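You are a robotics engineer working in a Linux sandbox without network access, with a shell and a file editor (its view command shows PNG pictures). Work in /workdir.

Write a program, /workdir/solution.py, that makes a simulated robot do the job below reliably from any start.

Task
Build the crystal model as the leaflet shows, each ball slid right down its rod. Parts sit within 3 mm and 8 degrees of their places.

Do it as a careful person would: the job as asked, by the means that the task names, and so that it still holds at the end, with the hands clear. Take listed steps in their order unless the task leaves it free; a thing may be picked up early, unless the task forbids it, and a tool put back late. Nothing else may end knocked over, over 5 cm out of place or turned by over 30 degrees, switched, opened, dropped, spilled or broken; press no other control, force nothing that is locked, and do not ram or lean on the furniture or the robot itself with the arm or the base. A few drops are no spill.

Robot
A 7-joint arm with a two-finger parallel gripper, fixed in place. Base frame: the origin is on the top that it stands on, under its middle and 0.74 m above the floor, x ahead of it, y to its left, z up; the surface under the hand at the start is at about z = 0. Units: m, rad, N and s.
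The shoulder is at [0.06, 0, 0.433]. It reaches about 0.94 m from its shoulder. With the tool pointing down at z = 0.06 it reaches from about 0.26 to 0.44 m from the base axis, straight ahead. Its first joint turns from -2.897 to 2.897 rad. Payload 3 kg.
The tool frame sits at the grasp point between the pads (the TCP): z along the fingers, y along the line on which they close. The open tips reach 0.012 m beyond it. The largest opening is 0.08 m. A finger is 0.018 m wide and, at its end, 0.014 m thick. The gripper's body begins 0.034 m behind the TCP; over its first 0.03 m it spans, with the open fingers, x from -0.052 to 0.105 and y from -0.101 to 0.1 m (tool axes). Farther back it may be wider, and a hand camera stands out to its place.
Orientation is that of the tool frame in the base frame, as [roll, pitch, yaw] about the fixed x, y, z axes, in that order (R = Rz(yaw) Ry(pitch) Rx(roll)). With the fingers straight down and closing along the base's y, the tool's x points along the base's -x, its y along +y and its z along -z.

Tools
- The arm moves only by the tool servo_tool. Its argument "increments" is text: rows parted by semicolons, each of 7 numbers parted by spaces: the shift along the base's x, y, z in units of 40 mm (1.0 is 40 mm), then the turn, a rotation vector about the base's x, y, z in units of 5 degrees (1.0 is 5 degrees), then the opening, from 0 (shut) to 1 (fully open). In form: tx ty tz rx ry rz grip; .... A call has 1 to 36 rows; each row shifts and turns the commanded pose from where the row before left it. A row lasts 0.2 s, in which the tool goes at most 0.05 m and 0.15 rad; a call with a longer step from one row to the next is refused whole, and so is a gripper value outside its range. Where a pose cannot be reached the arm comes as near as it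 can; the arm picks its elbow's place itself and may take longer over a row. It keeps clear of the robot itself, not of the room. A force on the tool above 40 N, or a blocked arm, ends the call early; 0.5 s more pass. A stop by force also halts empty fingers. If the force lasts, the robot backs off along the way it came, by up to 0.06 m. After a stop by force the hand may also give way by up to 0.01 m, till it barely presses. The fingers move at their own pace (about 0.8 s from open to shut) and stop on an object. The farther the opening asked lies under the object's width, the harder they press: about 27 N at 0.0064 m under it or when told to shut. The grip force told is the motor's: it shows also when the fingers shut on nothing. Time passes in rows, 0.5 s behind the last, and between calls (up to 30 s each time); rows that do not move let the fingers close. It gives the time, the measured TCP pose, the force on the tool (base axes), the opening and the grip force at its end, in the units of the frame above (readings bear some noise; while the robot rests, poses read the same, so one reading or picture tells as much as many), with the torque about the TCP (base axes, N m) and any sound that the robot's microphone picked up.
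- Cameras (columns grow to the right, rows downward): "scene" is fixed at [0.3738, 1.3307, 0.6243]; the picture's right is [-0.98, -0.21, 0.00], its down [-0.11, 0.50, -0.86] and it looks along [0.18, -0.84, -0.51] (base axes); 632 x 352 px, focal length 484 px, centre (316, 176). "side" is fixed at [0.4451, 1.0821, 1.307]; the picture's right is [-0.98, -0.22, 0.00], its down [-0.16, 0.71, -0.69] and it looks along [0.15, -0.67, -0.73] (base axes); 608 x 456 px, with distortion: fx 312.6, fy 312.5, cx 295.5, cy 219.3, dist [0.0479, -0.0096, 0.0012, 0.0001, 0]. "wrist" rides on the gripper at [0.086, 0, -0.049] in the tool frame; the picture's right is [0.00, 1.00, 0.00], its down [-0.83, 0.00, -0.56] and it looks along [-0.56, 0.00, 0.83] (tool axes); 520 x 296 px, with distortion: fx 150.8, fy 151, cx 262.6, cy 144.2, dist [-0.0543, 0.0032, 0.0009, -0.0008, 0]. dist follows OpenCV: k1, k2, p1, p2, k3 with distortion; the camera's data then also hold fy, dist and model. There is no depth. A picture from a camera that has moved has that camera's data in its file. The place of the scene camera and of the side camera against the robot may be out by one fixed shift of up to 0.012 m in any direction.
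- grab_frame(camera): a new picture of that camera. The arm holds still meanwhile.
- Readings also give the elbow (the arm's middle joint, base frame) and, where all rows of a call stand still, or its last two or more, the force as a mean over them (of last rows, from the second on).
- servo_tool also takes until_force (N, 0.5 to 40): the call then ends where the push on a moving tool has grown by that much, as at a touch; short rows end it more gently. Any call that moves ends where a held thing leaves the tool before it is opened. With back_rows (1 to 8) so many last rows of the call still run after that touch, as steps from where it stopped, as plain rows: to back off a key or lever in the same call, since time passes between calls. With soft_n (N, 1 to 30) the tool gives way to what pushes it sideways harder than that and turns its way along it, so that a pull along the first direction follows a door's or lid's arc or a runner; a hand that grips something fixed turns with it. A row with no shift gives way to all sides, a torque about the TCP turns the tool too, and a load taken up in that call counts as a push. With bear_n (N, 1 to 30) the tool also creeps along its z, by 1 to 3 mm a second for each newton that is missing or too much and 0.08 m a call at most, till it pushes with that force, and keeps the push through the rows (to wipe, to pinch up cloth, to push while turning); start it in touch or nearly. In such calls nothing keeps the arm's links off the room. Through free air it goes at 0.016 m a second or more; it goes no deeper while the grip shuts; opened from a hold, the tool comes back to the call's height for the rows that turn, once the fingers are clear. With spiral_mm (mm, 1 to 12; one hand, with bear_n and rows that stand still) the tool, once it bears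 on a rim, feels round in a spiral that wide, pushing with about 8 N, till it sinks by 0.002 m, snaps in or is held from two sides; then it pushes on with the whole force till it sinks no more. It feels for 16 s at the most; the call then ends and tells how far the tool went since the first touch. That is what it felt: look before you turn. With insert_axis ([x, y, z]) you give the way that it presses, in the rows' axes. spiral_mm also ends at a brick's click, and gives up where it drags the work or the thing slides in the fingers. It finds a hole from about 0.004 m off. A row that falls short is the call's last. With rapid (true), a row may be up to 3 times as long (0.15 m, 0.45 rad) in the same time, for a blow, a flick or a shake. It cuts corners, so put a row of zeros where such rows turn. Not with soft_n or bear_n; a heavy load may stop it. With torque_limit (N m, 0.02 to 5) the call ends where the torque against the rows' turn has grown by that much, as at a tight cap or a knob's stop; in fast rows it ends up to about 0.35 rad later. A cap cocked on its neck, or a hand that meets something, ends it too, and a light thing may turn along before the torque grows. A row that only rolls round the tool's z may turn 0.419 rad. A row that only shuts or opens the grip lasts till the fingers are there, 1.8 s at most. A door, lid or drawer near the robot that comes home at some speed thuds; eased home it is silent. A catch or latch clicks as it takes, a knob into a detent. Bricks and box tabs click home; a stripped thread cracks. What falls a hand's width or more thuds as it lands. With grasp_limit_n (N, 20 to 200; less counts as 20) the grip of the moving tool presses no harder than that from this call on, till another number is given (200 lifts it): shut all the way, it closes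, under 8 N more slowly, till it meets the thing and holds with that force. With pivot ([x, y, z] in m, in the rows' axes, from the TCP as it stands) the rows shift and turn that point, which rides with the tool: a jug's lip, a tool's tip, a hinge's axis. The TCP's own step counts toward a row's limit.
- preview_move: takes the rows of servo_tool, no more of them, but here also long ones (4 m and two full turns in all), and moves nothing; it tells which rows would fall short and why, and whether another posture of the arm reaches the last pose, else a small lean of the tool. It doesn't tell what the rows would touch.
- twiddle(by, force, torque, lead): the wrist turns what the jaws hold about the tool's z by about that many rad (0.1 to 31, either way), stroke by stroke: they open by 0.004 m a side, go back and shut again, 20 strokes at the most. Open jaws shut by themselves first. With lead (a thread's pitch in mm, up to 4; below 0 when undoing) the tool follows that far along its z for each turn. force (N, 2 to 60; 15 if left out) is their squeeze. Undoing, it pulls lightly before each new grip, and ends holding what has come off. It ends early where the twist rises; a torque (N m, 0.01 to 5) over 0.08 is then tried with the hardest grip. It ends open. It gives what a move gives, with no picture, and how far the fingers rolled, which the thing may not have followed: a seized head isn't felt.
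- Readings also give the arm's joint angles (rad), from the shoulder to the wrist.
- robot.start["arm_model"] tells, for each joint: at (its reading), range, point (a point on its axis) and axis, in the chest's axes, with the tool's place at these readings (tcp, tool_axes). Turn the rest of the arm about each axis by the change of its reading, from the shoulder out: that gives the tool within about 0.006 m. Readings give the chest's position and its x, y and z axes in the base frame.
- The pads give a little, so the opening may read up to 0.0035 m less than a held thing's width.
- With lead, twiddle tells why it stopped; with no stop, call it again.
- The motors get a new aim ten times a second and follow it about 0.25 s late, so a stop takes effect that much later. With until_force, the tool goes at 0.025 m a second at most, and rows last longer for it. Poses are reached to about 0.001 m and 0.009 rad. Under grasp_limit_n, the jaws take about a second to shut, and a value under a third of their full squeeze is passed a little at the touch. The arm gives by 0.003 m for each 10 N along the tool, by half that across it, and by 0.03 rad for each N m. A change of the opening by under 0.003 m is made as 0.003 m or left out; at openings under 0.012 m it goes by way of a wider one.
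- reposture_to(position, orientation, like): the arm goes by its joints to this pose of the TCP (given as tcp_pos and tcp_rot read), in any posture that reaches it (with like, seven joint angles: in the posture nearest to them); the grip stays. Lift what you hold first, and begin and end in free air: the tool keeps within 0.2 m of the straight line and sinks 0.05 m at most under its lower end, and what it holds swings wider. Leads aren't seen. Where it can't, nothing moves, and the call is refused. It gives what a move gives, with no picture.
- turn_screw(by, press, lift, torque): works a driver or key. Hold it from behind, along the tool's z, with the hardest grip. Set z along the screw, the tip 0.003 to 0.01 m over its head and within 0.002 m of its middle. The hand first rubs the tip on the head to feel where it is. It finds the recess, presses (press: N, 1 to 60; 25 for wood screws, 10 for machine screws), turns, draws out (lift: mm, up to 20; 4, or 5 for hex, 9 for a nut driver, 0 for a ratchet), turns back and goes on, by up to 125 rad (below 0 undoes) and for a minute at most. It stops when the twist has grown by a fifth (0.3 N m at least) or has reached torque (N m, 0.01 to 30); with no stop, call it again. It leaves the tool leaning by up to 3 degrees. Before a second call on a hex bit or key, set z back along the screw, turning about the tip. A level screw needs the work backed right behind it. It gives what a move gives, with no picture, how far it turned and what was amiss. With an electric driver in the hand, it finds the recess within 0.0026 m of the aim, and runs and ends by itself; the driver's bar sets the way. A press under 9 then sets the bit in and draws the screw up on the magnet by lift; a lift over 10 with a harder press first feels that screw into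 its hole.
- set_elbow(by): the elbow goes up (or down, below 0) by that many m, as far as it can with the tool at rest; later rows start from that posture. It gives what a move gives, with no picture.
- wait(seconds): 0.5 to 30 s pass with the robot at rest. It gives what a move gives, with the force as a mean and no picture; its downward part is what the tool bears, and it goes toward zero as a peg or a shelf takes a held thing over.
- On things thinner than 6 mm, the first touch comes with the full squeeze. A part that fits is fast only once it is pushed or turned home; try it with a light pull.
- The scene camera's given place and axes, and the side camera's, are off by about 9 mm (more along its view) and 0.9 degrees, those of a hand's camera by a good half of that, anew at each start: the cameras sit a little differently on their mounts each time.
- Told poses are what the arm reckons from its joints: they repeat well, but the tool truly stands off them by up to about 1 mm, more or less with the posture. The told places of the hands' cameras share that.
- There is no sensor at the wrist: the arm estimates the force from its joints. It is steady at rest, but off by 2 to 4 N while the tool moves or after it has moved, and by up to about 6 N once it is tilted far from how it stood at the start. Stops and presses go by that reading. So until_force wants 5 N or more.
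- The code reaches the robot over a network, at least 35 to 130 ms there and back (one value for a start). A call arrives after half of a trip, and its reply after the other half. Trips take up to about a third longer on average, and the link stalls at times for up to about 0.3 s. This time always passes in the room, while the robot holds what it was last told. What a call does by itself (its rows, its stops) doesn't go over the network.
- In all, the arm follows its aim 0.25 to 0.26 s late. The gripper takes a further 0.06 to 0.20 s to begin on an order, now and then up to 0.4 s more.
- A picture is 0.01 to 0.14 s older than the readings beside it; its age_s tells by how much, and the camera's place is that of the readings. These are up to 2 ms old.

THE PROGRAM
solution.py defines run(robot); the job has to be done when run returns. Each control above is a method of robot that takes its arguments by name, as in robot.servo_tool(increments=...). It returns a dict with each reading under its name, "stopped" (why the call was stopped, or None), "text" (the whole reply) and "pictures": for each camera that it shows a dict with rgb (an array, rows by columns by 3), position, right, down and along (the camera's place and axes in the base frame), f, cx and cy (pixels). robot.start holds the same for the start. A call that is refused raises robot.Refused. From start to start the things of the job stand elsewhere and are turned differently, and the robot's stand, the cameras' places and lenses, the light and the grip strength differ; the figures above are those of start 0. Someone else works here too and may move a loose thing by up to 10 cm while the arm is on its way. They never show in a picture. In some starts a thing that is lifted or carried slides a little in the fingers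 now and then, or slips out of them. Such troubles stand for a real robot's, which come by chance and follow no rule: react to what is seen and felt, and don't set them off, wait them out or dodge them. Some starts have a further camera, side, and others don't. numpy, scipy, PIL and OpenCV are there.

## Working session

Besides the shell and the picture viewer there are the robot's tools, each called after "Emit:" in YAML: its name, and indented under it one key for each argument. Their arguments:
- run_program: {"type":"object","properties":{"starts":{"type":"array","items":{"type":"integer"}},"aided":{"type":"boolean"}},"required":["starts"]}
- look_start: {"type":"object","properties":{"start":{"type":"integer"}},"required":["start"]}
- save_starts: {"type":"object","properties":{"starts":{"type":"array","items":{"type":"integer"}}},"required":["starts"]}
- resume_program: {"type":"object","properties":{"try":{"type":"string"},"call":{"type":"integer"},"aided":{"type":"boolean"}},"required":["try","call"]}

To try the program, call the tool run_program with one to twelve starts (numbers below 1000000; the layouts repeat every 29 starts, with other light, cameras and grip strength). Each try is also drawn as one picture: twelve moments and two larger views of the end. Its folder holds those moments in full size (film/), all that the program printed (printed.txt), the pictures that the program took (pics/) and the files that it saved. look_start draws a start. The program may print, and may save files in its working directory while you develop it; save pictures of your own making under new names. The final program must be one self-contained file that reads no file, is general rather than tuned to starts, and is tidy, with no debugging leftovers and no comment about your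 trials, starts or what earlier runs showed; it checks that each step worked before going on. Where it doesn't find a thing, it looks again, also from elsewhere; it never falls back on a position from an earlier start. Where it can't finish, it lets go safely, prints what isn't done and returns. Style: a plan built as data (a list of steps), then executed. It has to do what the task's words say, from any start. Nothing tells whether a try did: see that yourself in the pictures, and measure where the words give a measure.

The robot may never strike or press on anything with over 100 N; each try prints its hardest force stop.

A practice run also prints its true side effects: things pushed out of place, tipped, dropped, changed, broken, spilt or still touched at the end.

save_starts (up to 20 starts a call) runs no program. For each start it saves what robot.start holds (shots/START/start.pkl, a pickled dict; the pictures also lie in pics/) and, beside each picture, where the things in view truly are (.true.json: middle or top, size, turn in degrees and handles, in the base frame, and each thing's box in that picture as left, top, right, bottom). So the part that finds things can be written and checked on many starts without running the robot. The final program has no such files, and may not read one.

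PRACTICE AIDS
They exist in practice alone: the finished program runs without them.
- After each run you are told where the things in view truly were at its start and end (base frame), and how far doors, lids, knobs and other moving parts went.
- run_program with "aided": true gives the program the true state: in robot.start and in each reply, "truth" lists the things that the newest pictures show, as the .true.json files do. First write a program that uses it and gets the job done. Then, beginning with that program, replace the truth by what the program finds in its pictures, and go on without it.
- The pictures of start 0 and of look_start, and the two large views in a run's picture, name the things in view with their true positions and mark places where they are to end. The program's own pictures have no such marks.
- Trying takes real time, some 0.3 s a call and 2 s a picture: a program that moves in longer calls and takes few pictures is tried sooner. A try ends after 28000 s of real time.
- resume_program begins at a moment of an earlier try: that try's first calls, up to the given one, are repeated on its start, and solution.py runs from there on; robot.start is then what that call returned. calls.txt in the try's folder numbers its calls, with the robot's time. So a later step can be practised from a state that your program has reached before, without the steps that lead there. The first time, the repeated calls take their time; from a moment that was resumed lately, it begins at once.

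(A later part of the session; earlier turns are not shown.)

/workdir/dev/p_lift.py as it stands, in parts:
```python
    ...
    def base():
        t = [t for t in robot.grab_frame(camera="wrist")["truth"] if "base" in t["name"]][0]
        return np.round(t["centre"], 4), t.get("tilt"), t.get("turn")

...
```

```bash
cd /workdir && cat > /tmp/ends.py <<'E'
import numpy as np
from scipy.optimize import linear_sum_assignment as lsa
# base(x,y,yaw); long greens; plain greens; reds; blue   (mm, copied from the run replies)
D={
348:((557,416,162),[(592,346,76),(488,382,76),(627,451,76),(522,486,76)],[(488,381,148),(522,485,148),(627,452,148),(592,347,148)],[(505,434,93),(609,399,93),(540,364,93),(575,468,93),(557,416,38),(558,417,147)],[(557,416,93)]),
349:((700,-10,91),[(647,-67,76),(757,-64,76),(754,46,76),(644,43,76)],[(644,43,148),(757,-64,148),(646,-67,148),(754,46,148)],[(646,-11,93),(755,-9,93),(702,-65,93),(699,45,93),(700,-10,147),(701,-10,38)],[(700,-10,93)]),
350:((666,97,-103),[(707,30,76),(599,56,76),(732,137,76),(625,162,76)],[(706,30,148),(599,56,148),(731,137,148),(624,163,148)],[(719,84,93),(612,109,93),(678,150,93),(666,96,38),(665,96,147),(653,43,93)],[(665,97,93)]),
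351:((504,504,-163),[(573,468,76),(467,435,76),(541,572,76),(436,540,76)],[(540,573,148),(435,540,148),(573,467,148),(467,435,148)],[(557,520,93),(488,556,93),(521,452,93),(504,504,38),(504,504,147),(452,487,93)],[(504,504,93)]),
352:((704,74,93),[(652,16,76),(762,22,76),(647,127,76),(757,132,76)],[(647,126,148),(652,16,148),(757,131,148),(761,21,148)],[(760,76,93),(704,74,147),(702,129,93),(706,19,93),(704,74,38),(649,71,93)],[(704,74,93)]),
353:((692,23,86),[(633,-28,76),(744,-36,76),(751,74,76),(641,82,76)],[(633,-27,148),(743,-35,148),(751,74,148),(641,83,148)],[(638,28,93),(747,20,93),(688,-31,93),(693,23,147),(696,79,93),(692,24,38)],[(692,24,93)]),
357:((628,-387,37),[(616,-464,76),(551,-376,76),(705,-398,76),(639,-309,76)],[(551,-375,148),(639,-310,148),(705,-398,148),(616,-464,148)],[(628,-386,38),(628,-387,147),(583,-419,93),(661,-431,93),(671,-353,93),(595,-343,93)],[(627,-387,93)]),
359:((692,5,95),[(642,-55,76),(752,-45,76),(633,54,76),(742,64,76)],[(633,55,148),(742,64,148),(642,-55,148),(753,-45,148)],[(748,9,93),(638,0,93),(688,60,93),(697,-50,93),(692,5,147),(693,4,38)],[(693,5,93)]),
361:((470,484,-49),[(464,407,76),(547,478,76),(392,489,76),(475,561,76)],[(474,561,148),(392,488,148),(464,407,148),(547,479,148)],[(505,443,93),(433,525,93),(428,447,93),(511,520,93),(469,484,147),(469,484,38)],[(469,484,93)]),
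362:((474,454,-51),[(397,461,76),(466,376,76),(551,446,76),(482,532,76)],[(482,532,148),(397,462,148),(466,376,148),(551,446,148)],[(432,419,93),(440,496,93),(516,489,93),(474,454,38),(474,454,147),(508,412,93)],[(474,454,93)]),
372:((705,91,-86),[(654,32,76),(764,41,76),(755,151,76),(646,142,76)],[(655,31,148),(764,40,148),(646,142,148),(755,150,148)],[(709,36,93),(651,87,93),(701,146,93),(705,90,38),(705,91,147),(760,96,93)],[(704,91,93)]),
373:((744,-18,-82),[(696,-80,76),(805,-65,76),(791,44,76),(681,29,76)],[(790,44,148),(681,30,148),(805,-65,148),(697,-80,148)],[(689,-26,93),(736,37,93),(751,-73,93),(744,-18,38),(798,-10,93),(743,-18,147)],[(743,-18,93)])}
p=55;C=[(p,p),(p,-p),(-p,p),(-p,-p)]
W=[[(*c,76) for c in C],[(*c,148) for c in C],[(0,0,38),(0,0,148),(p,0,93),(-p,0,93),(0,p,93),(0,-p,93)],[(0,0,93)]]
for s,(b,*G) in D.items():
    a=np.radians(b[2]);R=np.array([[np.cos(a),np.sin(a),0],[-np.sin(a),np.cos(a),0],[0,0,1]]);e=[]
    for g,w in zip(G,W):
        d=np.linalg.norm(((np.array(g)-[b[0],b[1],0])@R.T)[:,None]-np.array(w),axis=-1);e+=list(d[lsa(d)])
    print(s,len(e),'parts, worst %.1f mm'%max(e))
E
python3 /tmp/ends.py; ls runs/037_start372; for s in 351 372 361; do echo == $s; grep -n -i "stop\|touch\|block" runs/037_start$s/calls.txt | cut -c1-60,200-330 | head -12; done; head -5 runs/037_start372/calls.txt | cut -c1-200
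```

```text
348 15 parts, worst 1.7 mm
349 15 parts, worst 1.5 mm
350 15 parts, worst 1.7 mm
351 15 parts, worst 1.1 mm
352 15 parts, worst 1.4 mm
353 15 parts, worst 1.5 mm
357 15 parts, worst 1.5 mm
359 15 parts, worst 1.4 mm
361 15 parts, worst 1.5 mm
362 15 parts, worst 1.2 mm
372 15 parts, worst 1.7 mm
373 15 parts, worst 1.5 mm
calls.txt
film
film.png
pics
printed.txt
solution.py
== 351
== 372
== 361
1 1.3 s reposture_to
2 2.4 s wait
3 2.4 s grab_frame
4 4.2 s reposture_to
5 5.2 s wait
```

View /workdir/runs/037_start372/film.png

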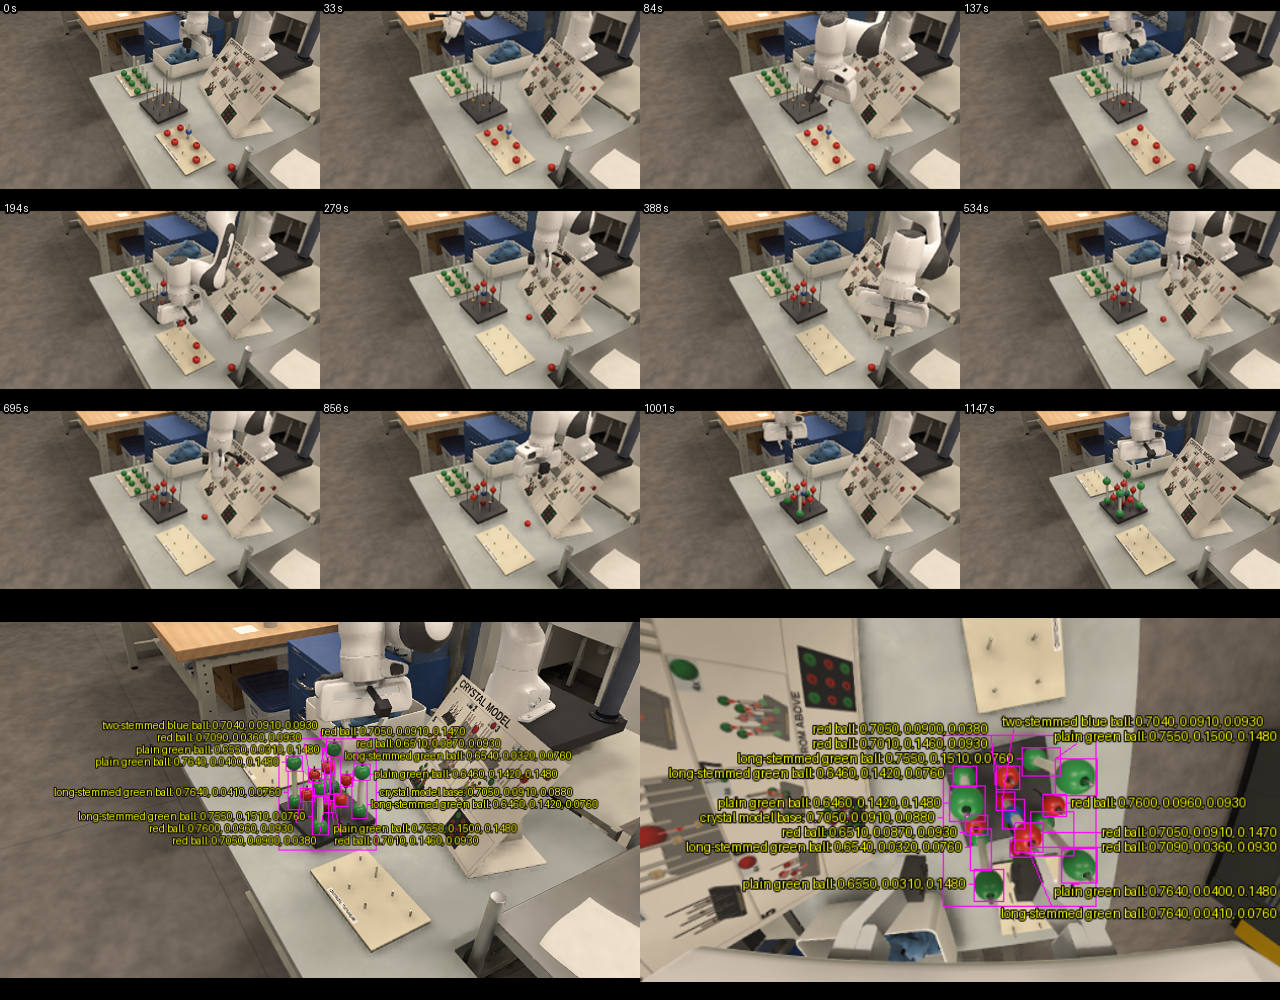

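View /workdir/runs/037_start351/film.png

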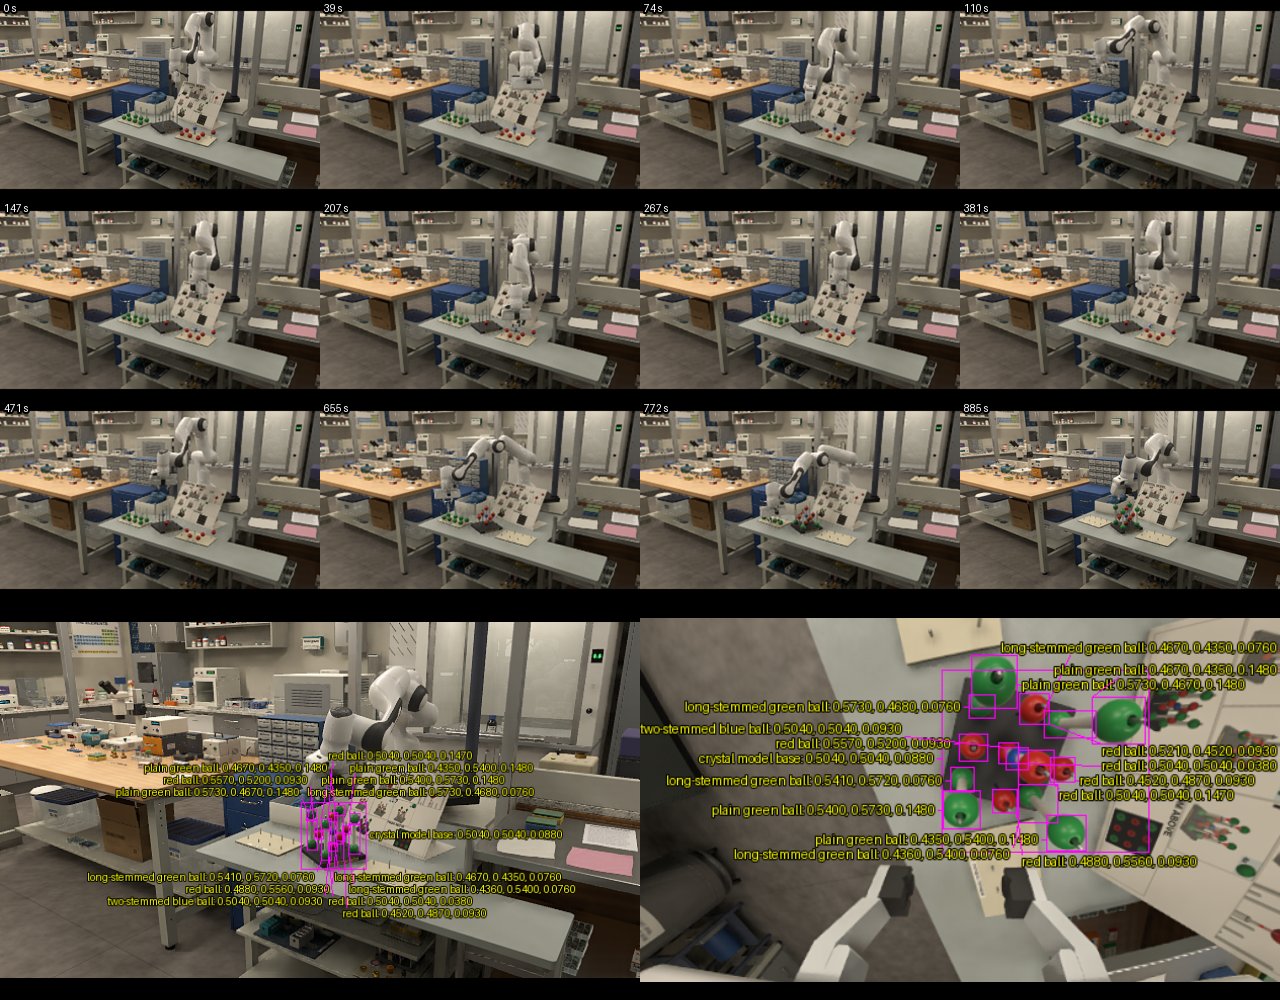

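```bash
cd /workdir && md5sum solution.py runs/036_start348/solution.py runs/037_start373/solution.py; grep -c "DBG\|open(\|truth" solution.py; cat runs/03[67]_*/printed.txt | sort | uniq -c; grep -l slipped runs/03[67]_*/printed.txt | wc -l
```

```text
0c06085eac2f3174d882de39245a82de  solution.py
0c06085eac2f3174d882de39245a82de  runs/036_start348/solution.py
0c06085eac2f3174d882de39245a82de  runs/037_start373/solution.py
0
     12 The model is built.
      2 Trouble: a red ball has gone.
      1 Trouble: the fingers met something beside the two-stemmed blue ball.
      2 Trouble: the long-stemmed green ball has slipped out.
      2 Trouble: the parts seem to have been moved.
      2 Trouble: the plain green ball has slipped out.
      2 Trouble: the red ball has slipped out.
      1 Trouble: the two-stemmed blue ball has slipped out.
      1 Trouble: the way down was blocked.
5
```

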